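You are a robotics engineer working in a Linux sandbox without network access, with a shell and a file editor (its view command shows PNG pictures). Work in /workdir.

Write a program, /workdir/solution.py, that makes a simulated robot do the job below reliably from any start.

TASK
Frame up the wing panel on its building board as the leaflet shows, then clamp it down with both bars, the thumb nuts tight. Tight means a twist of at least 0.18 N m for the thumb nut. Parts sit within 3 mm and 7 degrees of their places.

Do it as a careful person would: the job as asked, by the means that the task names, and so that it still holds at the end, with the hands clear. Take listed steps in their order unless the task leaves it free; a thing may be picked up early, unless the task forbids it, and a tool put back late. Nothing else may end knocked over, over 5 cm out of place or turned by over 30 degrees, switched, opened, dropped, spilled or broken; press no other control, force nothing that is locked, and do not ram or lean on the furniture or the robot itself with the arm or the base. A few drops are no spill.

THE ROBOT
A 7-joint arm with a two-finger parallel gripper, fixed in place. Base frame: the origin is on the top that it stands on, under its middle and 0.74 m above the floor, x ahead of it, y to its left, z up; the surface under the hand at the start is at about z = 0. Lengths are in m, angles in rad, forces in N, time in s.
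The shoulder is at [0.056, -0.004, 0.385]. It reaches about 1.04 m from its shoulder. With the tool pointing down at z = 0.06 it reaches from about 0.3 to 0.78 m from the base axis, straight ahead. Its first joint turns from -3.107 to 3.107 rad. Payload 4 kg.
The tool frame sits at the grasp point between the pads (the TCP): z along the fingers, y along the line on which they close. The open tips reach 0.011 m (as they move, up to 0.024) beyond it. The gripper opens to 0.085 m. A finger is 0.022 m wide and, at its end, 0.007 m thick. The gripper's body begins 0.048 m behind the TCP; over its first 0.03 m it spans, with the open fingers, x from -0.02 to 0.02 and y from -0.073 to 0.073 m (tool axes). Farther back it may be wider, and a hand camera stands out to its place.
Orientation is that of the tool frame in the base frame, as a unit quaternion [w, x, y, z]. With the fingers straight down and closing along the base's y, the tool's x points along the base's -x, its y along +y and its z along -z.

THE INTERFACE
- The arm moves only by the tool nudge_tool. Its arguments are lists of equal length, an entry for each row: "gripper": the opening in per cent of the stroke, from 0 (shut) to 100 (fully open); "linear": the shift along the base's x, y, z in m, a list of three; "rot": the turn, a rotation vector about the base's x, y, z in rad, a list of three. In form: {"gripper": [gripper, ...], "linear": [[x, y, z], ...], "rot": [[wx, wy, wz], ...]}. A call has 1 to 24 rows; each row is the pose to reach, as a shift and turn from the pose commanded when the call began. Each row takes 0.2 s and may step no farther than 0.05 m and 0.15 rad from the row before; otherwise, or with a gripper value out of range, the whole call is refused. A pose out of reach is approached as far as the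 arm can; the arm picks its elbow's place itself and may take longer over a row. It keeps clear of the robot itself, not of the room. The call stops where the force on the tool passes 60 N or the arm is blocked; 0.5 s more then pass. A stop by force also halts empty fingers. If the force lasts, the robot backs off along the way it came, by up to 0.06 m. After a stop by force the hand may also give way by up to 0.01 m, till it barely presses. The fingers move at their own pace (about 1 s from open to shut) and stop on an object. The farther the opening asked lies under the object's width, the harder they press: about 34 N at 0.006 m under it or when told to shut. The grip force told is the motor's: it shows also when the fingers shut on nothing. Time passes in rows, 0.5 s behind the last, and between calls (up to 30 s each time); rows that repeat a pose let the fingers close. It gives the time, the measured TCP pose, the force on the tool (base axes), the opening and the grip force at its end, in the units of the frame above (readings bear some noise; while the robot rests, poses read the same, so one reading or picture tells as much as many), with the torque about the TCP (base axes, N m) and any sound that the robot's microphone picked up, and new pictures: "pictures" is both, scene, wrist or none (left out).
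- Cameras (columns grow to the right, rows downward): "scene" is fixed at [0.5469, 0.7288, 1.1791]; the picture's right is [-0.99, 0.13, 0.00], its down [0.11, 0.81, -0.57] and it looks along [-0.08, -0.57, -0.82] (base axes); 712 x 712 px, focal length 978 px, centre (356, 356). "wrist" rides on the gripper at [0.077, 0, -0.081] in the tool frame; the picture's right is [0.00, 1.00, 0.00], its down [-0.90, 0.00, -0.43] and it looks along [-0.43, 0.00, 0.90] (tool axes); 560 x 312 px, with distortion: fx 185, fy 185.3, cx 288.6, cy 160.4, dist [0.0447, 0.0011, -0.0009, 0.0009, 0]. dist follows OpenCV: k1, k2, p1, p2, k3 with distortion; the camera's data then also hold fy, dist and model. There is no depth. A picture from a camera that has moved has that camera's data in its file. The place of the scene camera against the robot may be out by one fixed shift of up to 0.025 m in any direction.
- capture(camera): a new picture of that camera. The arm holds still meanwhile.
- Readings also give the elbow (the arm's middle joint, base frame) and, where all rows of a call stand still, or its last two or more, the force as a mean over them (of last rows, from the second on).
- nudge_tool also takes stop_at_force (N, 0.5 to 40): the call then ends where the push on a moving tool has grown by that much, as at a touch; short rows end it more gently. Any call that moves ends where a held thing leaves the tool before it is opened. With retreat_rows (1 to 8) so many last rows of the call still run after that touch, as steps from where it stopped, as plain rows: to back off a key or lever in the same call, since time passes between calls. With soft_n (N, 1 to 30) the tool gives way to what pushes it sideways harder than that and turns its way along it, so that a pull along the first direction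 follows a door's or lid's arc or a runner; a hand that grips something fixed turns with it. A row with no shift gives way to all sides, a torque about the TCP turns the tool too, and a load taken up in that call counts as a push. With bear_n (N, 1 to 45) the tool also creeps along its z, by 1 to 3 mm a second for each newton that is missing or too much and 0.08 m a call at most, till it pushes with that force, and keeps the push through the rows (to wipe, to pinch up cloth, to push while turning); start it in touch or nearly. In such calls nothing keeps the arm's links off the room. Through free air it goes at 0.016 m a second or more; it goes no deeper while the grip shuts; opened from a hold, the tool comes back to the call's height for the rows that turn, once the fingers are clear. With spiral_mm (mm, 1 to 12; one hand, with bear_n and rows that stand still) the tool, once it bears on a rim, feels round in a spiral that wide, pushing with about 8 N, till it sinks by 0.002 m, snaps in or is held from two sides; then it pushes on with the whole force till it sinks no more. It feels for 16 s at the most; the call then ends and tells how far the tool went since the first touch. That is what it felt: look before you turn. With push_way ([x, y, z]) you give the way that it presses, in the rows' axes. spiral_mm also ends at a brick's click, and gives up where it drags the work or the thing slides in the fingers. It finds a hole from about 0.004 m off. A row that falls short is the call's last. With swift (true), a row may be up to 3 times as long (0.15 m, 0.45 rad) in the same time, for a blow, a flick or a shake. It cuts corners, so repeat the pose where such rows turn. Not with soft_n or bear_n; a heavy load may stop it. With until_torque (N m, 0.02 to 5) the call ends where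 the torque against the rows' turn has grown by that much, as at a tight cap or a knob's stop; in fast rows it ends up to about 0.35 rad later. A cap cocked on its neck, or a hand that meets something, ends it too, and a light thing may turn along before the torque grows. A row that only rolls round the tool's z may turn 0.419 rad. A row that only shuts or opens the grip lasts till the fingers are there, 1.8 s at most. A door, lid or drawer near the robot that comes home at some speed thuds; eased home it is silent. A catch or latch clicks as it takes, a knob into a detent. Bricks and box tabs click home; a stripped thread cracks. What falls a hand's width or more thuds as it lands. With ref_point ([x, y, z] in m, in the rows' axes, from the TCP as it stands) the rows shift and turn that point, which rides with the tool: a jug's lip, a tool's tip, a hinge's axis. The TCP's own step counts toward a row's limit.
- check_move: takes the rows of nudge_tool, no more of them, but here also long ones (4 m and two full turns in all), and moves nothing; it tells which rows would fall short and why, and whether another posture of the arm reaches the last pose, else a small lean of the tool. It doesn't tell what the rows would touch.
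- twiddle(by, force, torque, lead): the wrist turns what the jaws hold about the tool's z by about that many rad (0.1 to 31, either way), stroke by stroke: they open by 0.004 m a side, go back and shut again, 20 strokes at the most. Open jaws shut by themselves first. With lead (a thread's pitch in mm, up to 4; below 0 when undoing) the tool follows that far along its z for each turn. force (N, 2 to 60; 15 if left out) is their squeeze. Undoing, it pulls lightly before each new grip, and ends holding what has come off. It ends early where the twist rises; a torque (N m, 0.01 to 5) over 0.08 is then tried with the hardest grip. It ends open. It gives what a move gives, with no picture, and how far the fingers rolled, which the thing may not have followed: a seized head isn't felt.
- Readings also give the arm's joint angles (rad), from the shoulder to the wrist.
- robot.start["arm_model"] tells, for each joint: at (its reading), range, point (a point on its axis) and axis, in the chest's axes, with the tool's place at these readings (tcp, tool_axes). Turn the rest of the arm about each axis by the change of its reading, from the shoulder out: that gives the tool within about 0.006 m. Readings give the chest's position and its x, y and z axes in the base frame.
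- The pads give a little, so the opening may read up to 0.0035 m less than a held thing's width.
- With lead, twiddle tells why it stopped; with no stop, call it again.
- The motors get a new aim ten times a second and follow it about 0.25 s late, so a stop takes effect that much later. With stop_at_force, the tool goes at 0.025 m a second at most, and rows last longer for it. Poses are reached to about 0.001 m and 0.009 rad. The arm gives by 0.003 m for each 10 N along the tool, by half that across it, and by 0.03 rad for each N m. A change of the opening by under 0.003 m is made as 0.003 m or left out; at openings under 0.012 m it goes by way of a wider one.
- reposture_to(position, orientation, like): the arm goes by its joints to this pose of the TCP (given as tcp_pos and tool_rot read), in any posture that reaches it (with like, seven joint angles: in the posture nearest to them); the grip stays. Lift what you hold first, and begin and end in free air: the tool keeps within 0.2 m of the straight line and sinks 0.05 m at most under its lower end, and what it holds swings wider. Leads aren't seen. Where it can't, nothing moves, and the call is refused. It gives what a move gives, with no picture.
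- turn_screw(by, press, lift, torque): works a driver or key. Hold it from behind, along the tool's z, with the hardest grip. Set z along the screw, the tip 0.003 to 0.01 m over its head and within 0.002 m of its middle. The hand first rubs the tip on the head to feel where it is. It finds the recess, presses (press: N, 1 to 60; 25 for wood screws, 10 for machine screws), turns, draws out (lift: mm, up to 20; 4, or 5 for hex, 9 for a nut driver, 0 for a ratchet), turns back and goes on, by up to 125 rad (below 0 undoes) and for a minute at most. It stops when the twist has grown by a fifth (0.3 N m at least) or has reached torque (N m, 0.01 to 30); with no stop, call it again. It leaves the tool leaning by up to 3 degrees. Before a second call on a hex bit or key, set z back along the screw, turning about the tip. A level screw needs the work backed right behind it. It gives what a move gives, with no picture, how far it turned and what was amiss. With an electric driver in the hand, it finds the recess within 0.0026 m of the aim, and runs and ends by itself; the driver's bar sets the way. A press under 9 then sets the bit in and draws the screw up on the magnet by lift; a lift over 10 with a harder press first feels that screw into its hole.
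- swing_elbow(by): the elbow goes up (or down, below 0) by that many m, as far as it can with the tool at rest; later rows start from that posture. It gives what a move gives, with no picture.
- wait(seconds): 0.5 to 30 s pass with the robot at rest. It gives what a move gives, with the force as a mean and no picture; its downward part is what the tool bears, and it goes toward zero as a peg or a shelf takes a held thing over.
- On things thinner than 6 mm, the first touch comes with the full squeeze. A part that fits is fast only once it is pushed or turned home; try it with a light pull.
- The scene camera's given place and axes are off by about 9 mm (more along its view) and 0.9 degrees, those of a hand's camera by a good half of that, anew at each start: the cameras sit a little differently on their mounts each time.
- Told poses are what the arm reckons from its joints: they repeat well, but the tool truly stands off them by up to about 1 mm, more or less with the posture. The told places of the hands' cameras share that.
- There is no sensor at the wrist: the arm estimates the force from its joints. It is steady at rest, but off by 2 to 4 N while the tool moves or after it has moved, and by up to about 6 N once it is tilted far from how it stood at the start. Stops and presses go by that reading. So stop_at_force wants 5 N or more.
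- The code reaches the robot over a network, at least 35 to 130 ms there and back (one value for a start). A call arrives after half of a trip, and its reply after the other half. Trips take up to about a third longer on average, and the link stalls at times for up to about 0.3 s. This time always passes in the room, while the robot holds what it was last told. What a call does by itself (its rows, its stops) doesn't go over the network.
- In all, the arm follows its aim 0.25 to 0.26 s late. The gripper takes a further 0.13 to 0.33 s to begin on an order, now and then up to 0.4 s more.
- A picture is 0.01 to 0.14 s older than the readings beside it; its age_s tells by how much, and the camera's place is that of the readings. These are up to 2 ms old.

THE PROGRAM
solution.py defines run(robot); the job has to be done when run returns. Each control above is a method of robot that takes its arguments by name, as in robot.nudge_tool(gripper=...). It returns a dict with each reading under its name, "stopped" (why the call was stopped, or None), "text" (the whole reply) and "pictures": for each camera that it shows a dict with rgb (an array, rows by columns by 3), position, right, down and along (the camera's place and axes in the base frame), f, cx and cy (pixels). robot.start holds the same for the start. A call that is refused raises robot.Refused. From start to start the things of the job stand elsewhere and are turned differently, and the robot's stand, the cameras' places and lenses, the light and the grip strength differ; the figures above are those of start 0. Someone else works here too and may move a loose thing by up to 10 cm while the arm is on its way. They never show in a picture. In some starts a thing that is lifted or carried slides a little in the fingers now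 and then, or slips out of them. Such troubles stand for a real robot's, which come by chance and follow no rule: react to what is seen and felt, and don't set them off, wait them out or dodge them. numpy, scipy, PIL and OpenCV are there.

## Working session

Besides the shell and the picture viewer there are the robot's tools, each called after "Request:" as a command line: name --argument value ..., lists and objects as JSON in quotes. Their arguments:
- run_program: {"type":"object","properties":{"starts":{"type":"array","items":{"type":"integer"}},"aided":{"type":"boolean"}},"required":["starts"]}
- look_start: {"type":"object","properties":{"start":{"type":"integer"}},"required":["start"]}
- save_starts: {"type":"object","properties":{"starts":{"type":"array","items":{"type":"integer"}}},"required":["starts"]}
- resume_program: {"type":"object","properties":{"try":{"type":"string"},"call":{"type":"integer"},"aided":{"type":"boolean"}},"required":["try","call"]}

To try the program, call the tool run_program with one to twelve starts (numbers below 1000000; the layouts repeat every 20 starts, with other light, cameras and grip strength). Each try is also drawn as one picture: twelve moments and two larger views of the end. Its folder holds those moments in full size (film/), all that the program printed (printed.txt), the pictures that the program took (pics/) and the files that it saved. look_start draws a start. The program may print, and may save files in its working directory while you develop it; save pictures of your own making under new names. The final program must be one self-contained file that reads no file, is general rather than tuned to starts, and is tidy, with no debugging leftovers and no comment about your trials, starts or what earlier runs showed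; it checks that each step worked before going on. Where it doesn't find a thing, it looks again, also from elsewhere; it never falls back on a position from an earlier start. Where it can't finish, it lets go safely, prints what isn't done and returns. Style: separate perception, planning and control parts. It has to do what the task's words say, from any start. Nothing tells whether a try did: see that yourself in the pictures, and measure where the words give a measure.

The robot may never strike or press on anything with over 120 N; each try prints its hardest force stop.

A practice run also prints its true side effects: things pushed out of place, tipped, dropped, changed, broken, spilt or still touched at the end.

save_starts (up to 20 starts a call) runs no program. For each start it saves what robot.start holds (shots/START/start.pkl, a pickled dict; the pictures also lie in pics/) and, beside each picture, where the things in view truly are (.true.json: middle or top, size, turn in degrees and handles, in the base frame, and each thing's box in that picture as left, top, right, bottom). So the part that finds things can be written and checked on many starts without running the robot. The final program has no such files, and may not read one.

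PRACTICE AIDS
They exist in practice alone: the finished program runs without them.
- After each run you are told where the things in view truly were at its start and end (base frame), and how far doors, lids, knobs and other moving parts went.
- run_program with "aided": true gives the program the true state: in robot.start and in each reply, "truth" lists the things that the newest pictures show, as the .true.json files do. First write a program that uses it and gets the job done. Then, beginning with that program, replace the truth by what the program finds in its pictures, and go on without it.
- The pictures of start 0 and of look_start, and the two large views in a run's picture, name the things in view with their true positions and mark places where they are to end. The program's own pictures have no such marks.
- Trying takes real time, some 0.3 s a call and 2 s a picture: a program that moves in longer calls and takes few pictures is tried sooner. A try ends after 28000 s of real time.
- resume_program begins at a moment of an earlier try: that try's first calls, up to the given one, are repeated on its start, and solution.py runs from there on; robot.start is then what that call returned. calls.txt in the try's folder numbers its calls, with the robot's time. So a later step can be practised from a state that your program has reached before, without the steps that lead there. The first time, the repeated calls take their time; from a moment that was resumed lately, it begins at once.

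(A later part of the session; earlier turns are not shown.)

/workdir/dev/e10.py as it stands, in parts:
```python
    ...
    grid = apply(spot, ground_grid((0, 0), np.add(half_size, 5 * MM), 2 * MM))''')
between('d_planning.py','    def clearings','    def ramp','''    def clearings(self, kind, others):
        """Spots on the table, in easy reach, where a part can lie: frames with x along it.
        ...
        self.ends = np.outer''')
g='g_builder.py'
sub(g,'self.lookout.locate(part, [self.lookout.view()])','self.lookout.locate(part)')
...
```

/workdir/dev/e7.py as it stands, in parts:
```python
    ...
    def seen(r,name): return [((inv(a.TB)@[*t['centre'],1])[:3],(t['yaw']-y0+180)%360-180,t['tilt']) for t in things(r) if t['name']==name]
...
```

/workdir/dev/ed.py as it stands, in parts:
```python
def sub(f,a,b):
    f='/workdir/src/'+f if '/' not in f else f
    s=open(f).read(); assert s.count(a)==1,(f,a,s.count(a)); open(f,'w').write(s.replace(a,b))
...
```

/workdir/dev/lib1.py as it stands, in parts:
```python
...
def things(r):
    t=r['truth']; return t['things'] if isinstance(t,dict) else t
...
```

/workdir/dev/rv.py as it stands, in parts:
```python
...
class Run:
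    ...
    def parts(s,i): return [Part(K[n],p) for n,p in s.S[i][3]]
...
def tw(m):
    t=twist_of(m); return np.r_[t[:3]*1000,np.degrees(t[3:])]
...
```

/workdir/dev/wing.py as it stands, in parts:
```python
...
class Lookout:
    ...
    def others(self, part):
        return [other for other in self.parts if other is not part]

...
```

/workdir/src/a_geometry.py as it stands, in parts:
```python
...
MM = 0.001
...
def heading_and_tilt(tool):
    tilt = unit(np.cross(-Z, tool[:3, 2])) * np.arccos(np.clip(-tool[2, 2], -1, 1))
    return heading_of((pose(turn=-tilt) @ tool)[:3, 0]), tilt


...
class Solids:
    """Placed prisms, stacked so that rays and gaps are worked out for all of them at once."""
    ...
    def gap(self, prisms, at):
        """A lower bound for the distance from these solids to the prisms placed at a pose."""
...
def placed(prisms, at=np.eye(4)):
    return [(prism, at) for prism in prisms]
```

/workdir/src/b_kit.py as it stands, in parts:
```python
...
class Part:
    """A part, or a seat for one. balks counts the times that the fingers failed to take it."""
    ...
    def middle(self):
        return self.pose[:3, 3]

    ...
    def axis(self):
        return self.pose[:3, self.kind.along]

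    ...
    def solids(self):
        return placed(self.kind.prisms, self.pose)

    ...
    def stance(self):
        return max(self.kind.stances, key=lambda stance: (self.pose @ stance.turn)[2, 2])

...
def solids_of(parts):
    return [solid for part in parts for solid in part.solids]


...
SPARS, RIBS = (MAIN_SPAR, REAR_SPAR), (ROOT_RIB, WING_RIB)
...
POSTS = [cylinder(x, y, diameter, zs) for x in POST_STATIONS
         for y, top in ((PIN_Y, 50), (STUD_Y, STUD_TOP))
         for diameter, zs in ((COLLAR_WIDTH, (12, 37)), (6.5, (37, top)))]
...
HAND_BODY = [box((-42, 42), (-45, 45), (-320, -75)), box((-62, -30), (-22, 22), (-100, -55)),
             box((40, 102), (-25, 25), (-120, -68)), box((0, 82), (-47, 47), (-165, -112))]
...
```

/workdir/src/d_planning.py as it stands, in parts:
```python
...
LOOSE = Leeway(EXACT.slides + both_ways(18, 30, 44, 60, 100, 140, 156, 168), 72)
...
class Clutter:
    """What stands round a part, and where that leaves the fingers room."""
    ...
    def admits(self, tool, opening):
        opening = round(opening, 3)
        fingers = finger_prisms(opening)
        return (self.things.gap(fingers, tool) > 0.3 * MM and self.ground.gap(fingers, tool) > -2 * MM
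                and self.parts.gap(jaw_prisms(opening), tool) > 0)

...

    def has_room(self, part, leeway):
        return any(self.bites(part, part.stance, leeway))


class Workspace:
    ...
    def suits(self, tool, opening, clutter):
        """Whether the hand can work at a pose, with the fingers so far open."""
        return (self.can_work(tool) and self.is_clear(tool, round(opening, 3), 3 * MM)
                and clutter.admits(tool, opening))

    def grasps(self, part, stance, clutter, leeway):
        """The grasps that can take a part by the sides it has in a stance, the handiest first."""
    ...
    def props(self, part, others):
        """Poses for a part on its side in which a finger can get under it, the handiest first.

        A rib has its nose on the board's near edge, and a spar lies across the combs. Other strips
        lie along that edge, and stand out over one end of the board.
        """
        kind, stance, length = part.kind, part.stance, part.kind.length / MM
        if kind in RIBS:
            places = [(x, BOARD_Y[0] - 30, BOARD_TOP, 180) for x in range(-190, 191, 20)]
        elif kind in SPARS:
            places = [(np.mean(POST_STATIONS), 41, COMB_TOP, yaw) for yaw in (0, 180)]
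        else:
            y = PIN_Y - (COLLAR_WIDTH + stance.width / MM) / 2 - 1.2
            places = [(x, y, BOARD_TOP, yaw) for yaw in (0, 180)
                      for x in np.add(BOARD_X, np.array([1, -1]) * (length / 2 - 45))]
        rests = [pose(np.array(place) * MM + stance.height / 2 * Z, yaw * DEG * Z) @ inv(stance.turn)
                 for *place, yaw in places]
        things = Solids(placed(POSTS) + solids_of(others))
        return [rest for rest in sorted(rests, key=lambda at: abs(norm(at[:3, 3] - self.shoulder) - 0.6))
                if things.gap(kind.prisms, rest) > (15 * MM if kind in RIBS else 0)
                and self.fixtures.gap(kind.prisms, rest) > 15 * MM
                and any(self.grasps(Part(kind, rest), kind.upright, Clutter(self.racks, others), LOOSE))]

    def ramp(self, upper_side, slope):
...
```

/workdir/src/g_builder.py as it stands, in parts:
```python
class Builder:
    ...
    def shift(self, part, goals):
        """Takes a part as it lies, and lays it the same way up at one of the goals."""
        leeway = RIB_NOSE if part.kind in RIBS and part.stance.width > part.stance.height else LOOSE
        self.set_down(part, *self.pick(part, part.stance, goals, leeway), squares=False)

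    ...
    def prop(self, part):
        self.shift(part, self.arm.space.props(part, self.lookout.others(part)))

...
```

```bash
cd /workdir; sed -n 330,630p src/c_perception.py; cat dev/t47.py; cat dev/t32.py; cat dev/ev.py; cat dev/rv.py
```

```text
        return places, clear & (contrast > self.LEAST_CONTRAST), slopes

    def _off_middle(self, pixels, normals):
        """How far beyond each pixel the colour is halfway from the part's to the ground's."""
        line = pixels[:, None] + np.linspace(-1.5, 1.5, 5)[:, None] * normals[:, None]
        colours = np.stack([sample(self.view.rgb[..., k], line) for k in range(3)], axis=-1)
        change = colours[:, 0] - colours[:, -1]
        middle = colours[:, 1:-1].mean(axis=1) - colours[:, [0, -1]].mean(axis=1)
        return np.clip(3 * (middle * change).sum(axis=1) / (norm(change, axis=1) ** 2 + 0.003), -0.5, 0.5)


Fit = namedtuple("Fit", "part support matches")
# How a fallen part may lie: its rolls about its long axis, and how far it may be off level.
ROLLS, SWAY = np.array([0, 90, -90, 45, -45, 135, -135, 180]) * DEG, 12 * DEG


def worth_of(fit):
    """A fit's support, discounted if it rests on few points."""
    return fit.support * min(fit.matches / 25, 1)


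def is_buried(part, others):
    """Whether a fit lies where the table, the board or other parts are, and so is none."""
    spine = apply(part.pose, np.linspace(*part.kind.ends, 20))
    return part.bottom < -5 * MM or Solids(BOARD + solids_of(others)).contain(spine, MM).mean() > 0.5


def fit_part(guess, views, others, spread, reaches=(6, 4, 2.5, 2.5), axes=np.eye(3)):
    """Moves a guessed part onto its edges in the views, by about the spread.

    The spread's shifts and turns go by the given axes in the part's frame. The fit's support is the
    share of the outline that the views bear out.
    """
    surroundings = Surroundings(others, guess.kind.paint)
    spread, basis = np.r_[spread, [0.4] * len(views)], np.kron(np.eye(2), axes)
    at, swell = guess.pose, np.zeros(len(views))
    for reach in reaches:
        outlines = [Outline(view, Part(guess.kind, at), surroundings) for view in views]
        places, shown, slopes = map(np.concatenate, zip(*(o.measure(at, reach) for o in outlines)))
        which = np.repeat(np.eye(len(views)), [len(o.points) for o in outlines], axis=0)
        slopes, misses = np.hstack([slopes @ basis, which]), places - which @ swell
        step, _ = robust_step(slopes[shown], misses[shown], 0.45 * reach, 0.8,
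                              np.r_[twist_of(inv(at) @ guess.pose) @ basis, -swell], spread)
        at, swell = at @ twisted(basis @ step[:6]), swell + step[6:]
    good = shown & (np.abs(misses - slopes @ step) < 0.9)
    return Fit(Part(guess.kind, at), good.sum() / max(len(good), 1), good.sum())


def aligned(kind, middle, axis):
    """The pose of a part with its long axis in a direction, and with no roll about that."""
    return (pose(middle, (heading_of(axis) - heading_of(kind.axis)) * Z)
            @ pose(turn=np.arcsin(axis[2]) * np.cross(kind.axis, Z)))


def table_fit(guess, views, others):
    """The best fit of a part that lies steady on the table, about where the guess does."""
    kind, fits = guess.kind, []
    spread = [3 * MM, 3 * MM, 0.3 * MM, 0.01 * DEG, 0.01 * DEG, 2 * DEG]
    for rest, way in itertools.product(kind.rests(), (1, -1)):
        lying = Part(kind, aligned(kind, guess.middle * FLAT, way * guess.axis * FLAT) @ rest)
        fit = fit_part(lying, views, others, spread, axes=rest[:3, :3].T)
        fits.append((worth_of(fit) + 0.025 * way, fit))
    return max(fits, key=lambda pair: pair[0])[1]


def rest_fit(guess, views, others, play):
    """Fits a part that lies within some play of a guess, and as squarely as the views allow."""
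    kind, at = guess.kind, guess.pose
    spread = np.r_[[play] * 3, [play / max(kind.length / 2, 0.04)] * 3]
    spread[3 + kind.along] = 3 * DEG
    fits = [fit_part(guess, views, others, spread)]
    for axis in (kind.along, kind.across):
        lean = wrapped(4 * np.arctan2(at[2, (axis + 1) % 3], at[2, (axis + 2) % 3])) / 4
        if abs(lean) > 15 * DEG or abs(at[2, axis]) > 0.9:
            break
        at = at @ pose(turn=-lean * np.eye(3)[axis])
        spread[3 + axis] = 0.01 * DEG
        fits.append(fit_part(Part(kind, at), views, others, spread))
    return max(zip(fits, (0, 0.12, 0.17)), key=lambda pair: pair[0].support + pair[1])[0]


def best_views(part, views, count):
    """The views that show the most of a part, and show it largest."""
    points = apply(part.pose, part.kind.points[::3])

    def worth(view):
        pixels, within = view.project(points)
        columns, rows = pixels[within].astype(int).T
        return (~view.hand_mask[rows, columns] / norm(points[within] - view.eye, axis=1) ** 2).sum()

    return sorted(views, key=worth, reverse=True)[:count]


def lay_flat(views, images, grid):
    """Each view's image on a level grid of points; blank (NaN) where it has no steep look at them."""
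    coarse, flats = grid[::4, ::4], []
    for view, image in zip(views, images):
        pixels, within = view.project(coarse)
        pixels[~within | (unit(view.eye - coarse)[..., 2] < 0.55)] = np.nan
        pixels = cv2.warpAffine(np.float32(pixels), np.diag([4.0, 4, 0])[:2], grid.shape[1::-1],
                                borderValue=(np.nan,) * 2)
        flats.append(np.where(np.isnan(pixels[..., 0]), np.nan, rectify(image, pixels)))
    return np.array(flats)


def consensus(flats, share):
    """The value that all but a share of the flats reach; blank where under two have one."""
    count = np.isfinite(flats).sum(axis=0)
    level = np.take_along_axis(np.sort(flats, axis=0), np.int32(count * share)[None], axis=0)[0]
    return np.where(count >= 2, level, np.nan)


def painted(views, paint, known, grid, heights):
    """How strongly most views show a paint on a grid at each height; blank (NaN) where hidden."""
    images = [view.without(view.paints[paint], BROWN_PATCHES + solids_of(known)) for view in views]
    return np.array([consensus(lay_flat(views, images, grid + height * Z), 0.25)
                     for height in heights])


Blob = namedtuple("Blob", "middle axis length width")


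def find_blobs(views, paint, middle, half_size):
    """Level patches of a paint, at the heights where parts are laid out."""
    step, heights = 1.5 * MM, np.arange(6, 27, 4) * MM
    grid, blobs = ground_grid(middle, half_size, step), []
    for height, level in zip(heights, painted(views, paint, [], grid, heights)):
        for least in (0.035, 0.07, 0.14):
            contours, _ = cv2.findContours(np.uint8(level > least), cv2.RETR_EXTERNAL,
                                           cv2.CHAIN_APPROX_NONE)
            for centre, sides, angle in map(cv2.minAreaRect, contours):
                blobs.append(Blob(grid[0, 0] + (*np.multiply(centre, step), height),
                                  direction((angle + 90 * (sides[1] > sides[0])) * DEG),
                                  (max(sides) + 1) * step, (min(sides) + 1) * step))
    return [blob for blob in blobs if blob.length > 0.015]


class Streaks:
    """Finds straight runs of a kind's paint and length, even if they slope or are partly hidden."""

    CELL, STEP = np.array([2, 2, 4]) * MM, 3 * MM

    def __init__(self, kind, views, known, middle, half_size):
        self.kind, grid = kind, ground_grid(middle, half_size, self.CELL[0])
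        self.corner = grid[0, 0] + self.CELL[2] / 2 * Z
        paint = painted(views, kind.paint, known, grid, self.corner[2] + self.CELL[2] * np.arange(15))
        size = int((max(kind.width, kind.height) + 16 * MM) / self.CELL[0])
        narrow = np.minimum(ndimage.white_tophat(np.fmax(paint, 0), (1, size, size)), 0.12)
        blur = (kind.width + kind.height) / 12 / self.CELL[0]
        self.evidence = ndimage.gaussian_filter(narrow - 0.012 * np.isfinite(paint), (0.6, blur, blur))
        self.axes = np.array([unit(direction(yaw) + rise * MM / max(kind.length, 0.1) * Z)
                              for yaw in np.arange(0, np.pi, 5 * MM / kind.length)
                              for rise in range(-48, 49, 8)])

    def through(self, seed):
        """The best run through a point: its mean evidence, and the blob that it makes."""
        count = int(self.kind.length / self.STEP)
        reach = np.arange(-count, count + 1) * self.STEP
        cells = (seed - self.corner + self.axes[:, None] * reach[:, None]) / self.CELL
        sums = ndimage.map_coordinates(self.evidence, cells.T[::-1], order=1, mode="grid-constant",
                                       cval=0).cumsum(axis=0)
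        runs = sums[count:] - sums[:-count]
        first, way = np.unravel_index(runs.argmax(), runs.shape)
        middle = seed + (reach[first] + (count + 1) * self.STEP / 2) * self.axes[way]
        return runs.max() / count, Blob(middle, self.axes[way], self.kind.length, self.kind.width)

    def near(self, spot):
        """The runs, with the plainest and the nearest to a spot first."""
        def nearness(points):
            return np.exp(-norm((points - spot) * FLAT, axis=-1) / 0.25)

        tops = self.evidence == np.maximum(ndimage.maximum_filter(self.evidence, (5, 7, 7)), 0.01)
        seeds = self.corner + np.argwhere(tops)[:, ::-1] * self.CELL
        seeds, runs = seeds[np.argsort(-self.evidence[tops] * nearness(seeds))], []
        while len(seeds) and len(runs) < 40:
            score, blob = self.through(seeds[0])
            runs.append((score * nearness(blob.middle), blob))
            offsets = (seeds - blob.middle) * FLAT
            seeds = seeds[(norm(np.cross(offsets, unit(blob.axis * FLAT)), axis=1) > 12 * MM)
                          | (norm(offsets, axis=1) > blob.length / 2 + 12 * MM)]
        return [blob for _, blob in sorted(runs, key=lambda run: -run[0])]


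def has_colour(kind, blob, views):
    """Whether a blob's hue, between yellow (0) and red (1), is that of a kind."""
    points = blob.middle + np.linspace(-0.4, 0.4, 25)[:, None] * blob.length * blob.axis
    colours = [np.zeros((1, 3))]
    for view in views:
        pixels, within = view.project(points)
        columns, rows = pixels[within & (unit(view.eye - points)[:, 2] > 0.8)].round().astype(int).T
        colours.append(view.rgb[rows, columns][view.paints["warm"][rows, columns] > 0.1])
    red, green, blue = np.concatenate(colours).sum(axis=0)
    return kind.redness[0] < (red - green) / (red - blue + 1e-9) < kind.redness[1]


def best_guess(kind, middle, axis, views, others, rolls=ROLLS, sway=SWAY):
    """The best fit of a part at any of the rolls, along an axis or (if clearly better) against it."""
    spread = [6 * MM] * 3 + [sway, sway, 4 * DEG]
    guesses, fits = [], []
    for roll, way in itertools.product(rolls, (1, -1)):
        guess = aligned(kind, middle, way * axis) @ pose(turn=roll * kind.axis)
        if not any(np.allclose(guess, old @ twin) for old in guesses for twin in kind.symmetries):
            guesses.append(guess)
            fit = fit_part(Part(kind, guess), views, others, spread)
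            fits.append((worth_of(fit) + 0.06 * way + 0.03 * (roll == 0), fit))
    return max(fits, key=lambda pair: pair[0])[1]


def fit_blob(kind, blob, likely_axis, views, others, **freedom):
    """The best fit of a part to a blob, in the views that show it best."""
    axis = blob.axis * (1 if blob.axis @ likely_axis > 0 else -1)
    nearest = best_views(Part(kind, aligned(kind, blob.middle, axis)), views, 7)
    return best_guess(kind, blob.middle, axis, nearest, others, **freedom)


def refit(part, views, others):
    """Fits a part about where it was thought to be, even if it has rolled over or slid there."""
    kind, fit = part.kind, rest_fit(part, views, others, 3 * MM)
    upright = fit.part.stance is kind.upright
    if fit.support < 0.8 or not upright:
        rivals = [best_guess(kind, fit.part.middle + 7 * MM * way, fit.part.axis, views, others)
                  for way in (0, fit.part.axis, -fit.part.axis, Z)]
        rival = rest_fit(max(rivals, key=worth_of).part, views, others, 2 * MM)
        fit = rival if worth_of(rival) > worth_of(fit) + 0.1 * upright else fit
    if fit.part.bottom < 2.5 * MM and abs(fit.part.axis[2]) * kind.length < 3 * MM:
        rival = table_fit(fit.part, views, others)
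        fit = rival if worth_of(rival) > worth_of(fit) - 0.12 else fit
    at = max((fit.part.pose @ twin for twin in kind.symmetries), key=lambda at: round(at[2, 2]))
    return fit._replace(part=Part(kind, at))


def identify(blobs, kind, views, known):
    """The upright parts of a kind that the blobs turn out to be."""
    fits, tried = [], []
    for blob in sorted(blobs, key=lambda blob: abs(blob.length - kind.length - 3 * MM)):
        sure = [fit.part for fit in fits if fit.support > 0.8]
        if (abs(blob.length - kind.length) < 9 * MM + 0.01 * kind.length
                and -5 * MM < blob.width - kind.width < 13 * MM
                and sum(norm((blob.middle - other)[:2]) < 9 * MM for other in tried) < 5
                and not any(part.covers(blob.middle) for part in known + sure)
                and has_colour(kind, blob, views)):
            tried.append(blob.middle)
            fit = fit_blob(kind, blob, kind.axis, views, known + sure, rolls=[0], sway=2 * DEG)
            if fit.support > 0.55 and fit.matches > 30 and not is_buried(fit.part, known):
                fits.append(fit)
    distinct = []
    for fit in sorted(fits, key=lambda fit: -fit.support):
        if not any(other.covers(fit.part.middle) for other in distinct):
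            distinct.append(fit.part)
    return distinct


def find_kit(views, middle, half_size):
    """The parts that the views show laid out in an area."""
    kinds = sorted(dict.fromkeys(seat.kind for seat in SEATS), key=lambda kind: -kind.length)
    found = []
    for paint in ("green", "warm"):
        blobs = find_blobs(views, paint, middle, half_size)
        for kind in kinds:
            found += identify(blobs, kind, views, found) if kind.paint == paint else []
    return found


def find_strays(lost, views, known, middle, half_size):
    """Parts like a lost one that the views show in an area, however they lie."""
    kind = lost.kind
    blobs = Streaks(kind, views, known, middle, half_size).near(lost.middle)
    for blob in itertools.islice((blob for blob in blobs if has_colour(kind, blob, views)), 8):
        fit = fit_blob(kind, blob, lost.axis, views, known)
        if fit.support > 0.45 and fit.matches > 20 and not is_buried(fit.part, known):
            yield fit.part


def find_leaflet(views, beyond):
    """Where the leaflet's foot runs along the table and where it ends, or None.

    Its footprint is where no view shows the table's own tint.
    """
    grid = ground_grid((0.15, beyond + 0.08), (0.35, 0.08), 2 * MM)
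    images = [view.without(cv2.blur(view.paints["warm"], (3, 3)), []) for view in views]
    tint = consensus(lay_flat(views, images, grid), 0.0)
    foreign = np.nan_to_num(tint - np.nanpercentile(tint, 30), nan=1) > 0.03
    rows = np.flatnonzero(foreign[:, 50:150].mean(axis=1) < 0.5)
    if not len(rows) or rows[-1] > len(grid) - 10:
        return None
    band = foreign[rows[-1] + 10:rows[-1] + 50].mean(axis=0)
    x, y, _ = grid[rows[-1] + 1, np.cumsum(band - 0.5).argmax()]
    return y, x


def is_bare(views, spot, half_size):
    """Whether the views show plain table, and nothing else, around a spot's frame."""
    grid = apply(spot, ground_grid((0, 0), np.add(half_size, 5 * MM), 2 * MM))
    images = [view.without(np.log(view.rgb[..., 2] + 0.05), []) for view in views]
    steps = np.hypot(*np.gradient(lay_flat(views, images, grid), axis=(1, 2)))
    return bool((consensus(steps, 0.5)[1:-5, 1:-5] < 0.07).all())

from rv import *
import time
for name in '023_0 023_3 022_6 019_17 022_13'.split():
    R=Run(name.replace('_','_start')); first=next(i for i,x in enumerate(R.S) if x[3]); P0=R.parts(first); S=R.space
    TV=[R.view(i) for i in range(first) if R.S[i][1][0]=='wrist'][1:]
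    print(name,S.shoulder*1000)
    for i in (0,1,5,13,14):
        P=[Part(p.kind,p.pose) for p in P0]; seated=[]
        for seat in SEATS[:i+1]:
            p=min((q for q in P if q.kind is seat.kind and q not in seated),key=lambda q:norm(q.middle-seat.middle)); seated.append(p); p.pose=seat.pose
        P.remove(p); kind=p.kind
        spots=list(itertools.islice((s for s in S.clearings(kind,P) if is_bare(TV,s,(kind.length/2+15*MM,35*MM))),4)) or list(itertools.islice((s for s in S.clearings(kind,P) if s[1,3]<-0.1),4))
        B=lambda st:[s@pose(turn=(kind.along*np.pi/2+y)*Z)@pose(st.height/2*Z)@inv(st.turn) for s in spots for y in (0,np.pi)]
        for st in (1,3):
            stance=kind.stances[st]; t=time.time()
            p.pose=pose((-0.02,0.122,stance.height/2) if kind.is_long else (-0.3,-0.1,0.0015))@inv(stance.turn)
            G=S.props(p,P); out='%s st%d props %d'%(kind.name,st,len(G))
            try:
                g,goal=S.grasp(p,stance,P,G,RIB_NOSE if kind in RIBS else LOOSE); out+=' at %s'%np.round(goal[:3,3]*1000)
                g,b=S.grasp(Part(kind,goal),kind.upright,P,B(kind.upright),LOOSE)
                out+=' flip %s tilt %s open %.1f berth %s'%(np.round(g.bite.spot*1000),np.round(np.degrees(heading_and_tilt(g.pick)[1][:2])),g.bite.opening*1000,np.round(b[:2,3]*1000))
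            except NoGrasp: out+=' NONE'
            print('  ',out,'%.0fs'%(time.time()-t),flush=True)
from rv import *
import time,sys
for name in '023_0 023_1 023_2 023_3 022_4 022_5 022_6 022_7 022_8 019_9 023_10 023_11 022_12 022_13 019_14 022_15 022_16 019_17 019_18 022_19'.split():
    R=Run(name.replace('_','_start')); first=next(i for i,x in enumerate(R.S) if x[3]); P=R.parts(first); seated=[]
    out=[]; t=time.time()
    TV=[R.view(i) for i in range(first) if R.S[i][1][0]=='wrist'][1:]
    cl=[]
    for kind in (MAIN_SPAR,WING_RIB):
        sp=(s for s in R.space.clearings(kind,P) if is_bare(TV,s,(kind.length/2+15*MM,35*MM)))
        f=list(itertools.islice(sp,4)); cl.append('%d %s'%(len(f),f[0][:2]*1000 if f else ''))
    t1=time.time()-t; t=time.time()
    for i,seat in enumerate(SEATS):
        p=min((q for q in P if q.kind is seat.kind and q not in seated),key=lambda q:norm(q.middle-seat.middle))
        goals=[seat.pose@t_ for t_ in p.kind.symmetries]
        if p.kind is TIP_BLOCK: goals=[raised(seat.pose,0.0065)]
        if p.kind is NUT: goals=[raised(seat.pose,0.0065)@pose(turn=a*Z) for a in np.arange(0,360,30)*DEG]
        try:
            g,goal=R.space.grasp(p,p.kind.upright,[q for q in P if q is not p],goals,EXACT)
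            out.append('%.0f'%(np.degrees(norm(heading_and_tilt(g.pick)[1])))+('c%.0f'%g.bite.cost if g.bite.cost else ''))
        except NoGrasp: out.append('%d:NONE'%i)
        p.pose=seat.pose; seated.append(p)
    print(name,' '.join(out),'%.1fs'%(time.time()-t),'|',*cl,'%.1fs'%t1,flush=True)
import sys,re,glob
# one line for each step with a drop: what happened
for d in sorted(glob.glob('/workdir/runs/%s_start*'%sys.argv[1]),key=lambda s:int(s.split('start')[1])):
    if len(sys.argv)>2 and d.split('start')[1] not in sys.argv[2:]: continue
    L=open(d+'/log.txt').read().split('\n'); steps=[]
    for l in L:
        if re.match(r'\d+ \w',l): steps.append([l])
        elif steps: steps[-1].append(l)
    print('==',d.split('/')[-1],L[0][:8]); bad=0
    for s in steps:
        code=''
        for l in s:
            for k,c in (('SABOTAGE','S'),('left the tool','!'),('DROPPED it is not','?'),('DROPPED the fingers met','m'),('DROPPED the fingers did','w'),('DROPPED the fingers are','e'),('DROPPED it slid','x'),('SEARCH','s'),('DRAG','D'),('TOPPLED','T'),('CLEARING','c'),('passed its limit','F'),('   grasp','g'),('   touch','.'),('GAVEUP','#')):
                if k in l: code+=c
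        if not re.fullmatch(r'g\.\.',code): print('  ',' '.join(s[0].split()[:-2]),code[:110])
        if '#' in code: break
# load a run of the real program
import pickle,cv2,numpy as np,os
from wing import *
from show import sheet
np.set_printoptions(precision=2,suppress=True,linewidth=200)
K={s.kind.name:s.kind for s in SEATS}
class Run:
    def __init__(s,name):
        s.name=name; d=s.state=pickle.load(open(f'/workdir/runs/{name}/stateend.pkl','rb'))
        s.chain=Chain(d['start']); s.cal=Calibration(s.chain,None); s.cal.__dict__.update(d['cal']); s.TB=d['TB']
        s.S=pickle.load(open(f'/workdir/runs/{name}/shots.pkl','rb')); s._v={}
        s.space=Workspace(s.chain,s.cal.board,d['leaflet'])
        s.space.racks=racks_under([Part(K[n],p) for n,p in d.get('home') or next(x[3] for x in s.S if x[3])])
    def view(s,i):
        if i not in s._v: s._v[i]=View(Shot(*s.S[i][1]),s.cal)
        return s._v[i]
    def parts(s,i): return [Part(K[n],p) for n,p in s.S[i][3]]
    def truth(s,i):
        t=s.S[i][2]; t=t['things'] if isinstance(t,dict) else t
        return [(x['name'],apply(inv(s.TB),x['centre'])*1000,x['yaw']-np.degrees(heading_of(s.TB[:3,0])),x['tilt']) for x in t]
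def tw(m):
    t=twist_of(m); return np.r_[t[:3]*1000,np.degrees(t[3:])]
def overlay(view,part,others,scale=3,reach=2.5,centre=None,size=None,paint=False):
    im=view.picture['rgb']
    if paint: im=np.dstack([np.clip(view.paints[part.kind.paint]*600+60,0,255).astype(np.uint8)]*3)
    im=cv2.resize(im,None,fx=scale,fy=scale,interpolation=cv2.INTER_CUBIC).copy()
    o=Outline(view,part,Surroundings(others,part.kind.paint))
    if len(o.points):
        pl,sh,_=o.measure(part.pose,reach); px=view.project(apply(part.pose,o.points))[0]
        out=unit(view.project(apply(part.pose,o.points+0.2*MM*o.outward))[0]-px)
        for p,d,s_,n in zip(px,pl,sh,out):
            a=((p+0.5)*scale-0.5); b=((p+d*n+0.5)*scale-0.5)
            cv2.circle(im,tuple(np.int32(a*8)),10,(0,200,0) if s_ else (255,0,255),-1,cv2.LINE_AA,3)
            if s_: cv2.line(im,tuple(np.int32(a*8)),tuple(np.int32(b*8)),(255,0,0),1,cv2.LINE_AA,3)
    if centre is not None:
        c=(view.project(np.array(centre))[0]*scale).astype(int); w,h=size
        im=cv2.copyMakeBorder(im,h,h,w,w,0)[np.clip(c[1],0,im.shape[0])+h//2:,np.clip(c[0],0,im.shape[1])+w//2:][:h,:w]
    return im
```

```bash
cd /workdir/dev; cat ed.py; cat st.sh; ls ../runs | tail -12; grep -n "WAY\|grasp\|shut\|END\|HOME" ../runs/028_start5/log.txt | head -40
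```

```text
def sub(f,a,b):
    f='/workdir/src/'+f if '/' not in f else f
    s=open(f).read(); assert s.count(a)==1,(f,a,s.count(a)); open(f,'w').write(s.replace(a,b))
def between(f,a,b,new):
    f='/workdir/src/'+f if '/' not in f else f
    s=open(f).read(); i=s.index(a); j=s.index(b,i) if b else len(s); open(f,'w').write(s[:i]+new+s[j:])
#!/bin/bash
# st.sh run step : the log of one step
awk -v s="$2" '/^[0-9]+ [a-z]/{on=($1==s)} on' /workdir/runs/$1/log.txt | grep -v "settled\|^  File\|^    \+[a-z~^]\|^Trace" | sed 's/tcp_pos.*| torque/torque/; s/| stopped.*//; s/true-est/T-E/' | cut -c1-${3:-150}
027_start4
027_start5
027_start6
028_start0
028_start1
028_start17
028_start2
028_start3
028_start4
028_start5
028_start6
028_start7
4:   grasp [-352.4 30.1 17.5] [-0.0 4.0 21.1 89.9 0.0 -0.0 14.0 0.0]
8:   shut 2.7
10:   END True
11:   grasp [-155.0 -131.1 9.5] [-0.0 4.0 21.1 179.1 -0.0 -0.0 14.0 0.0]
15:   shut 2.7
20:   HOME [0.0 0.7 0.4 -0.0 0.0 0.0]
23:   grasp [324.8 30.4 18.0] [-0.0 4.0 21.1 89.9 -0.0 0.0 14.0 0.0]
27:   shut 2.7
30:   grasp [-154.3 -139.3 2.1] [21.5 -23.6 0.0 165.6 0.0 0.0 30.0 20.0]
34:   shut 18.7
37:   WAY prop
38:   shut 0.0
41:   grasp [-161.7 -135.8 1.9] [21.5 -23.6 0.0 166.1 0.0 -0.0 30.0 20.0]
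45:   shut 18.7
47:   WAY prop
50:   grasp [-191.1 -124.8 8.1] [0.0 -20.0 19.3 87.9 7.7 20.6 22.8 369.0]
54:   shut 3.1
56:   shut 2.7
57:   WAY stand_up
59:   END True
61:    grasp, goal = arm.space.grasp(part, stance, lookout.others(part), goals, leeway)
65:  File "solution.py", line 1256, in grasp
70:   grasp [-244.3 30.3 17.5] [-0.0 4.0 21.1 89.9 0.0 -0.0 14.0 0.0]
74:   shut 2.7
76:   END True
77:   grasp [476.0 104.5 9.9] [-0.0 4.0 21.1 -0.3 -0.0 0.0 14.0 0.0]
81:   shut 2.7
86:   HOME [-0.2 0.1 0.5 -0.0 0.0 0.0]
89:   grasp [297.6 30.2 17.9] [-0.0 4.8 21.5 89.8 -2.5 0.0 14.0 0.0]
93:   shut 2.7
96:   grasp [472.9 99.3 2.0] [21.5 -23.6 -0.0 2.7 0.0 0.0 30.0 20.0]
100:   shut 18.7
102:   WAY prop
105:   grasp [-50.7 -115.7 8.8] [0.0 -17.6 21.1 92.9 -5.4 20.6 22.8 363.0]
109:   shut 17.9
110:   DROPPED the fingers did not shut on the part call 257
111:   WAY stand_up
114:   grasp [-51.0 -115.2 8.5] [0.0 -17.6 21.1 93.1 -5.9 20.5 22.8 363.0]
118:   shut 3.1
120:   shut 2.7
```

```bash
cd /workdir/dev; cat > e11.py <<'EOF'
from ed import *
sub('d_planning.py','''    def has_room(self, part, leeway):''','''    def clears_hand(self, tool):
        return min(solids.gap(HAND_BODY, tool) for solids in (self.ground, self.things)) > 3 * MM

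    def has_room(self, part, leeway):''')
sub('d_planning.py','''                and clutter.admits(tool, opening))''','''                and clutter.admits(tool, opening) and clutter.clears_hand(tool))''')
sub('d_planning.py','''        things = Solids(placed(POSTS) + solids_of(others))
        return [rest for rest in sorted(rests, key=lambda at: abs(norm(at[:3, 3] - self.shoulder) - 0.6))
                if things.gap(kind.prisms, rest) > (15 * MM if kind in RIBS else 0)
                and self.fixtures.gap(kind.prisms, rest) > 15 * MM
                and any(self.grasps(Part(kind, rest), kind.upright, Clutter(self.racks, others), LOOSE))]
''','''        things, clutter = Solids(placed(POSTS) + solids_of(others)), Clutter(self.racks, others)
        for rest in sorted(rests, key=lambda at: abs(norm(at[:3, 3] - self.shoulder) - 0.6)):
            if (things.gap(kind.prisms, rest) > (15 * MM if kind in RIBS else 0)
                    and self.fixtures.gap(kind.prisms, rest) > 15 * MM
                    and any(self.grasps(Part(kind, rest), kind.upright, clutter, LOOSE))):
                yield rest
''')
sub('g_builder.py','''        self.shift(part, self.arm.space.props(part, self.lookout.others(part)))''','''        props = self.arm.space.props(part, self.lookout.others(part))
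        self.shift(part, list(itertools.islice(props, 4)))''')
EOF
python e11.py; bash build.sh
cat > t52.py <<'EOF'
from rv import *
import time
for name in '028_5 028_0 028_6 028_17 028_3'.split():
    R=Run(name.replace('_','_start')); S=R.space; seen=[]
    for i in range(len(R.S)):
        P=R.parts(i)
        for p in P:
            if p.kind in RIBS and p.stance.width>p.stance.height and -0.14<p.middle[1]<-0.1 and p.middle[2]>0.006 and abs(p.axis[2])>0.05 and not any(norm(p.middle-s)<0.003 for s in seen):
                seen.append(p.middle); t=time.time(); O=[q for q in P if q is not p]
                g=next(S.grasps(p,p.kind.upright,Clutter(S.racks,O),LOOSE),None)
                print(name,i,np.round(tw(p.pose)),'NONE' if g is None else (np.round(g.bite.spot*1000),np.round(np.degrees(heading_and_tilt(g.pick)[1][:2])),round(g.bite.opening*1000),round(g.bite.cost)),'%.1fs'%(time.time()-t))
EOF
python t52.py
```

```text
028_5 49 [-191. -125.    8. -125.   11. -126.] (array([  0., -20.,  -5.]), array([ 8., 21.]), 23, 369) 0.1s
028_5 69 [ -51. -116.    9. -124.    9. -124.] (array([  0., -14.,  -5.]), array([-5., 21.]), 23, 363) 0.1s
028_0 51 [-160. -124.    8.  120.   25. -122.] (array([ -0., -34.,  -5.]), array([ 13., -21.]), 29, 368) 0.1s
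028_0 87 [-191. -117.    8. -124.   10. -124.] (array([  0., -20.,  -5.]), array([ 8., 21.]), 26, 369) 0.1s
028_0 113 [-190. -121.    8. -124.  -11.  124.] (array([  0., -26.,  -5.]), array([  8., -24.]), 26, 360) 0.1s
028_6 37 [ -71. -126.    8. -124.   11. -124.] (array([  0., -20.,  -5.]), array([ 8., 21.]), 23, 369) 0.1s
028_6 41 [ -74. -125.    8. -123.   11. -124.] (array([  0., -20.,  -5.]), array([ 9., 21.]), 23, 369) 0.1s
028_6 57 [ -70. -117.    8. -123.   10. -123.] (array([  0., -14.,  -5.]), array([ 8., 21.]), 23, 363) 0.1s
028_6 73 [ -68. -124.    8. -125.  -12.  126.] (array([  0., -20.,  -5.]), array([  8., -21.]), 23, 369) 0.1s
028_3 111 [-190. -117.    9. -123.    9. -123.] (array([  0., -14.,  -5.]), array([ 3., 21.]), 23, 363) 0.1s
028_3 119 [-194. -114.    9. -122.    7. -122.] (array([  0., -14.,  -5.]), array([ 5., 21.]), 26, 363) 0.1s
028_3 135 [-190. -126.    8. -124.    8. -124.] (array([  0., -20.,  -5.]), array([ 2., 21.]), 23, 369) 0.1s
```

```bash
cd /workdir/dev; sed -i 's/G=S.props(p,P);/G=list(itertools.islice(S.props(p,P),4));/; s/for i in (0,1,5,13,14)/for i in (0,1,13,14)/' t47.py; python t47.py; sed -i 's/f\[0\]\[:2\]\*1000/np.round(f[0][:2,3]*1000)/' t32.py; timeout 500 python t32.py
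```

```text
023_0 [ 227.66 -219.49  384.32]
   main spar st1 props 2 at [-16.  41.  24.] flip [ 0.  0. -6.] tilt [-36.  -0.] open 18.7 berth [-120. -135.] 1s
   main spar st3 props 2 at [-16.  41.  24.] flip [ 0.  0. -6.] tilt [36. -3.] open 18.7 berth [-120. -135.] 1s
   rear spar st1 props 2 at [-16.  41.  24.] flip [ 0.  0. -5.] tilt [-48.  -0.] open 13.6 berth [-120. -135.] 1s
   rear spar st3 props 2 at [-16.  41.  24.] flip [-3.  0. -4.] tilt [36. -0.] open 17.7 berth [-120. -135.] 1s
   leading edge st1 props 4 at [-75. -81.  15.] flip [-152.    0.   -6.] tilt [-48.  -0.] open 15.5 berth [-120. -135.] 1s
   leading edge st3 props 3 at [-75. -81.  15.] flip [-152.    1.   -6.] tilt [57. -0.] open 15.4 berth [-120. -135.] 1s
   top stringer st1 props 3 at [-75. -80.  14.] flip [-152.    0.   -4.] tilt [-48.  -0.] open 15.4 berth [-120. -135.] 1s
   top stringer st3 props 3 at [-75. -80.  14.] flip [-152.    0.   -4.] tilt [57. -0.] open 15.0 berth [-120. -135.] 1s
023_3 [ 169.96 -201.68  384.54]
   main spar st1 props 2 at [-16.  41.  24.] flip [ 0.  0. -6.] tilt [-36.  -0.] open 18.7 berth [-295. -170.] 1s
   main spar st3 props 2 at [-16.  41.  24.] flip [ 0.  0. -6.] tilt [ 35. -13.] open 18.7 berth [-295. -170.] 1s
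   rear spar st1 props 2 at [-16.  41.  24.] flip [ 0.  0. -5.] tilt [-48.  -0.] open 13.6 berth [-295. -170.] 1s
   rear spar st3 props 2 at [-16.  41.  24.] flip [ 0.  0. -4.] tilt [ 30. -10.] open 22.0 berth [-295. -170.] 1s
   leading edge st1 props 4 at [-75. -81.  15.] flip [-152.    0.   -6.] tilt [-48.  -0.] open 15.5 berth [-260. -135.] 2s
   leading edge st3 props 3 at [-75. -81.  15.] flip [-152.    1.   -6.] tilt [57. -0.] open 15.4 berth [-260. -135.] 1s
   top stringer st1 props 3 at [-75. -80.  14.] flip [-152.    0.   -4.] tilt [-48.  -0.] open 15.4 berth [-260. -135.] 1s
   top stringer st3 props 3 at [-75. -80.  14.] flip [-152.    0.   -4.] tilt [57. -0.] open 15.0 berth [-260. -135.] 1s
022_6 [ 327.44 -219.26  384.55]
   main spar st1 props 2 at [-16.  41.  24.] flip [ 0.  0. -6.] tilt [-36.  -0.] open 18.7 berth [-120. -170.] 1s
   main spar st3 props 2 at [-16.  41.  24.] flip [ 0.  0. -6.] tilt [36. -0.] open 18.7 berth [-120. -170.] 1s
   rear spar st1 props 2 at [-16.  41.  24.] flip [ 0.  0. -5.] tilt [-48.  -0.] open 13.6 berth [-120. -170.] 1s
   rear spar st3 props 2 at [-16.  41.  24.] flip [ 0.  0. -4.] tilt [36. -0.] open 17.7 berth [-120. -170.] 1s
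   leading edge st1 props 4 at [-75. -81.  15.] flip [-152.    0.   -6.] tilt [-48.  -0.] open 15.5 berth [-120. -170.] 1s
   leading edge st3 props 4 at [-75. -81.  15.] flip [-152.    1.   -6.] tilt [57. -0.] open 15.4 berth [-120. -170.] 1s
   top stringer st1 props 4 at [-75. -80.  14.] flip [-152.    0.   -4.] tilt [-48.  -0.] open 15.4 berth [-120. -170.] 1s
   top stringer st3 props 4 at [-75. -80.  14.] flip [-152.    0.   -4.] tilt [57. -0.] open 15.0 berth [-120. -170.] 1s
019_17 [-387.64 -219.7   384.01]
   main spar st1 props 2 at [-16.  41.  24.] flip [ 0.  0. -6.] tilt [-36.  -0.] open 18.7 berth [  55. -135.] 1s
   main spar st3 props 2 at [-16.  41.  24.] flip [ 0.  0. -6.] tilt [36. -0.] open 18.7 berth [  55. -135.] 1s
   rear spar st1 props 2 at [-16.  41.  24.] flip [ 0.  0. -5.] tilt [-48.  -0.] open 13.6 berth [  55. -135.] 1s
   rear spar st3 props 2 at [-16.  41.  24.] flip [ 0.  0. -4.] tilt [36. -0.] open 17.7 berth [  55. -135.] 1s
   leading edge st1 props 4 at [ 76. -81.  15.] flip [144.   0.  -6.] tilt [-48.  -3.] open 15.5 berth [  55. -135.] 1s
   leading edge st3 props 4 at [ 76. -81.  15.] flip [144.   1.  -6.] tilt [57. -0.] open 15.4 berth [  55. -135.] 1s
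   top stringer st1 props 4 at [ 76. -80.  14.] flip [144.   0.  -4.] tilt [-48.  -3.] open 15.4 berth [  55. -135.] 1s
   top stringer st3 props 4 at [ 76. -80.  14.] flip [144.   0.  -4.] tilt [57. -0.] open 15.0 berth [  55. -135.] 1s
022_13 [ 127.53 -219.12  384.4 ]
   main spar st1 props 2 at [-16.  41.  24.] flip [ 0.  0. -6.] tilt [-36.  -0.] open 18.7 berth [-330. -170.] 1s
   main spar st3 props 2 at [-16.  41.  24.] flip [ 0.  0. -6.] tilt [ 35. -19.] open 18.7 berth [-330. -170.] 1s
   rear spar st1 props 2 at [-16.  41.  24.] flip [ 0.  0. -5.] tilt [-48.  -0.] open 13.6 berth [-330. -170.] 2s
   rear spar st3 props 2 at [-16.  41.  24.] flip [ 0.  0. -4.] tilt [ 29. -18.] open 22.0 berth [-330. -170.] 2s
   leading edge st1 props 4 at [-75. -81.  15.] flip [-152.    0.   -6.] tilt [-48.  -0.] open 15.5 berth [-330. -170.] 1s
   leading edge st3 props 3 at [-75. -81.  15.] flip [-152.    1.   -6.] tilt [57. -0.] open 15.4 berth [-330. -170.] 1s
   top stringer st1 props 3 at [-75. -80.  14.] flip [-152.    0.   -4.] tilt [-48.  -0.] open 15.4 berth [-330. -170.] 1s
   top stringer st3 props 3 at [-75. -80.  14.] flip [-152.    0.   -4.] tilt [57. -0.] open 15.0 berth [-330. -170.] 1s
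023_0 0 0 6c30 0 0 0 0 3 0 0 0 3 5 0 0 3 0 0 0 47c45 4.4s | 2 [-120. -135.] 4 [440. 180.] 0.9s
023_1 0 0 0 0 0 0 0 3 0 0 0 3 5 0 0 3 0 0 0 22 2.1s | 2 [-120. -135.] 4 [440. 180.] 0.7s
023_2 0 0 3c15 0 0 0 0 0 0 0 3 2 3 0 0 0 5 10 0 5 1.9s | 4 [-120. -135.] 4 [440. 215.] 0.4s
023_3 2 0 3c15 0 0 0 0 3 0 3 8 10 10 5 0 5 0 8 15 0 2.1s | 0  4 [-295. -135.] 0.6s
022_4 0 0 0 0 0 0 0 3 0 0 0 3 5 0 0 3 0 0 0 0 1.8s | 3 [-120. -135.] 4 [440. 180.] 0.7s
022_5 0 0 0 0 0 0 0 0 3 3 0 0 0 0 0 0 0 0 0 0 1.8s | 4 [-120. -135.] 4 [475. 145.] 0.4s
022_6 0 0 0 0 0 0 0 0 0 0 3 3 2 0 0 0 5 8 0 2 1.8s | 4 [-120. -170.] 4 [-120. -170.] 0.3s
022_7 2 0 3c15 0 0 0 0 3 0 3 8 10 10 5 0 5 0 7 0 0 1.9s | 0  4 [440. 145.] 0.5s
022_8 2 0 0 0 0 0 0 3 0 3 8 10 10 5 0 5 0 8 23 2 2.1s | 0  4 [440. 145.] 0.5s
019_9 0 0 0 0 0 0 0 3 3 3 3 0 5 0 0 3 0 0 2 0 1.8s | 4 [-120. -135.] 4 [475. 180.] 0.4s
023_10 0 0 3c15 0 0 0 0 0 0 0 3 0 2 0 0 0 5 10 0 0 1.8s | 4 [-120. -170.] 4 [ -85. -170.] 0.3s
023_11 0 0 0 0 0 0 0 3 3 3 3 0 5 0 0 3 0 0 0 0 1.8s | 4 [-120. -135.] 4 [440. 215.] 0.5s
022_12 0 0 0 0 0 0 0 0 3 3 0 0 3 0 0 0 0 0 0 0 1.9s | 4 [-120. -135.] 4 [475. 215.] 0.4s
022_13 7 0 0 0 0 0 0 0 0 5 5 8 7 10 0 3 0 5 0 0 2.0s | 0  4 [440. 110.] 0.6s
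019_14 0 0 0 0 0 0 0 0 0 0 3 0 2 0 0 0 5 7 0 0 1.9s | 4 [-120. -135.] 4 [440. 215.] 0.4s
022_15 0 0 0 0 0 0 0 3 0 0 0 2 5 0 0 3 0 0 0 0 1.8s | 3 [-120. -135.] 4 [440. 180.] 0.7s
022_16 2 0 0 0 0 0 0 3 0 3 8 10 10 5 0 5 0 8 0 0 2.0s | 0  4 [440. 180.] 0.5s
019_17 0 0 0 0 0 0 0 0 0 5 10c15 21c30 0 0 0 17 0 0 33 25 2.1s | 4 [  55. -135.] 4 [  55. -170.] 0.4s
019_18 0 0 0 0 0 0 0 3 0 0 0 3 5 0 0 3 0 0 23 0 2.1s | 2 [-120. -135.] 4 [440. 180.] 0.7s
022_19 0 0 3c15 0 0 0 0 3 0 0 0 2 5 0 0 3 0 0 0 0 1.8s | 3 [-120. -135.] 4 [440. 180.] 0.7s
```

```bash
cd /workdir/runs; grep -h "twiddle" 019_start9/log.txt 019_start14/log.txt | cut -c1-620 | head -8; ls 019_start9; cat 019_start9/printed.txt | tail -20 | cut -c1-400
```

```text
   ! twiddle None tcp_pos: [0.45, -0.2971, 0.0737] | force: [0.9, -0.8, 0.0] | mean force: [1.02, -0.81, -0.06] | torque: [-0.18, 0.41, 0.27] | width: 0.038 | fingers rolled: 14.992 | strokes: 6
   ! twiddle None tcp_pos: [0.4495, -0.2967, 0.0738] | force: [0.7, 0.1, -0.1] | mean force: [0.63, -0.05, 0.0] | torque: [-0.08, 0.25, 0.16] | width: 0.036 | fingers rolled: 14.992 | strokes: 6
   ! twiddle the twist at the wrist rose to the torque asked for tcp_pos: [0.4501, -0.2962, 0.0746] | force: [0.2, 0.1, -0.3] | mean force: [0.12, -0.09, -0.28] | torque: [-0.22, 0.03, -0.04] | width: 0.036 | fingers rolled: 8.622 | strokes: 5 | stopped: the twist at the wrist rose to the torque asked for
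   ! twiddle the twist at the wrist rose to the torque asked for tcp_pos: [0.4495, -0.2969, 0.0765] | force: [0.1, -1.0, -1.3] | mean force: [0.21, -0.86, -1.07] | torque: [-0.04, 0.05, 0.02] | width: 0.0372 | fingers rolled: 0.017 | strokes: 2 | stopped: the twist at the wrist rose to the torque asked for
   ! twiddle None tcp_pos: [0.2219, -0.2965, 0.073] | force: [0.8, 0.6, -0.8] | mean force: [0.86, 0.58, -0.75] | torque: [-0.27, 0.15, 0.14] | width: 0.038 | fingers rolled: 14.992 | strokes: 6
   ! twiddle None tcp_pos: [0.2219, -0.2968, 0.0742] | force: [1.5, -0.2, 0.3] | mean force: [1.33, -0.37, 0.26] | torque: [-0.14, 0.46, 0.0] | width: 0.036 | fingers rolled: 14.992 | strokes: 6
   ! twiddle the twist at the wrist rose to the torque asked for tcp_pos: [0.2218, -0.2965, 0.0739] | force: [-0.4, -1.3, 0.6] | mean force: [-0.53, -1.34, 0.68] | torque: [0.0, 0.14, 0.07] | width: 0.036 | fingers rolled: 8.517 | strokes: 5 | stopped: the twist at the wrist rose to the torque asked for
   ! twiddle the twist at the wrist rose to the torque asked for tcp_pos: [0.2219, -0.2969, 0.0759] | force: [1.2, 0.3, -0.1] | mean force: [1.23, 0.33, -0.08] | torque: [-0.12, 0.24, 0.07] | width: 0.0372 | fingers rolled: 0.855 | strokes: 2 | stopped: the twist at the wrist rose to the torque asked for
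calls.txt
film
film.png
log.txt
pics
printed.txt
shots.pkl
solution.py
state0.pkl
state1.pkl
state10.pkl
state11.pkl
state12.pkl
state13.pkl
state14.pkl
state15.pkl
state16.pkl
state17.pkl
state18.pkl
state19.pkl
state2.pkl
state3.pkl
state4.pkl
state5.pkl
state6.pkl
state7.pkl
state8.pkl
state9.pkl
stateend.pkl
```

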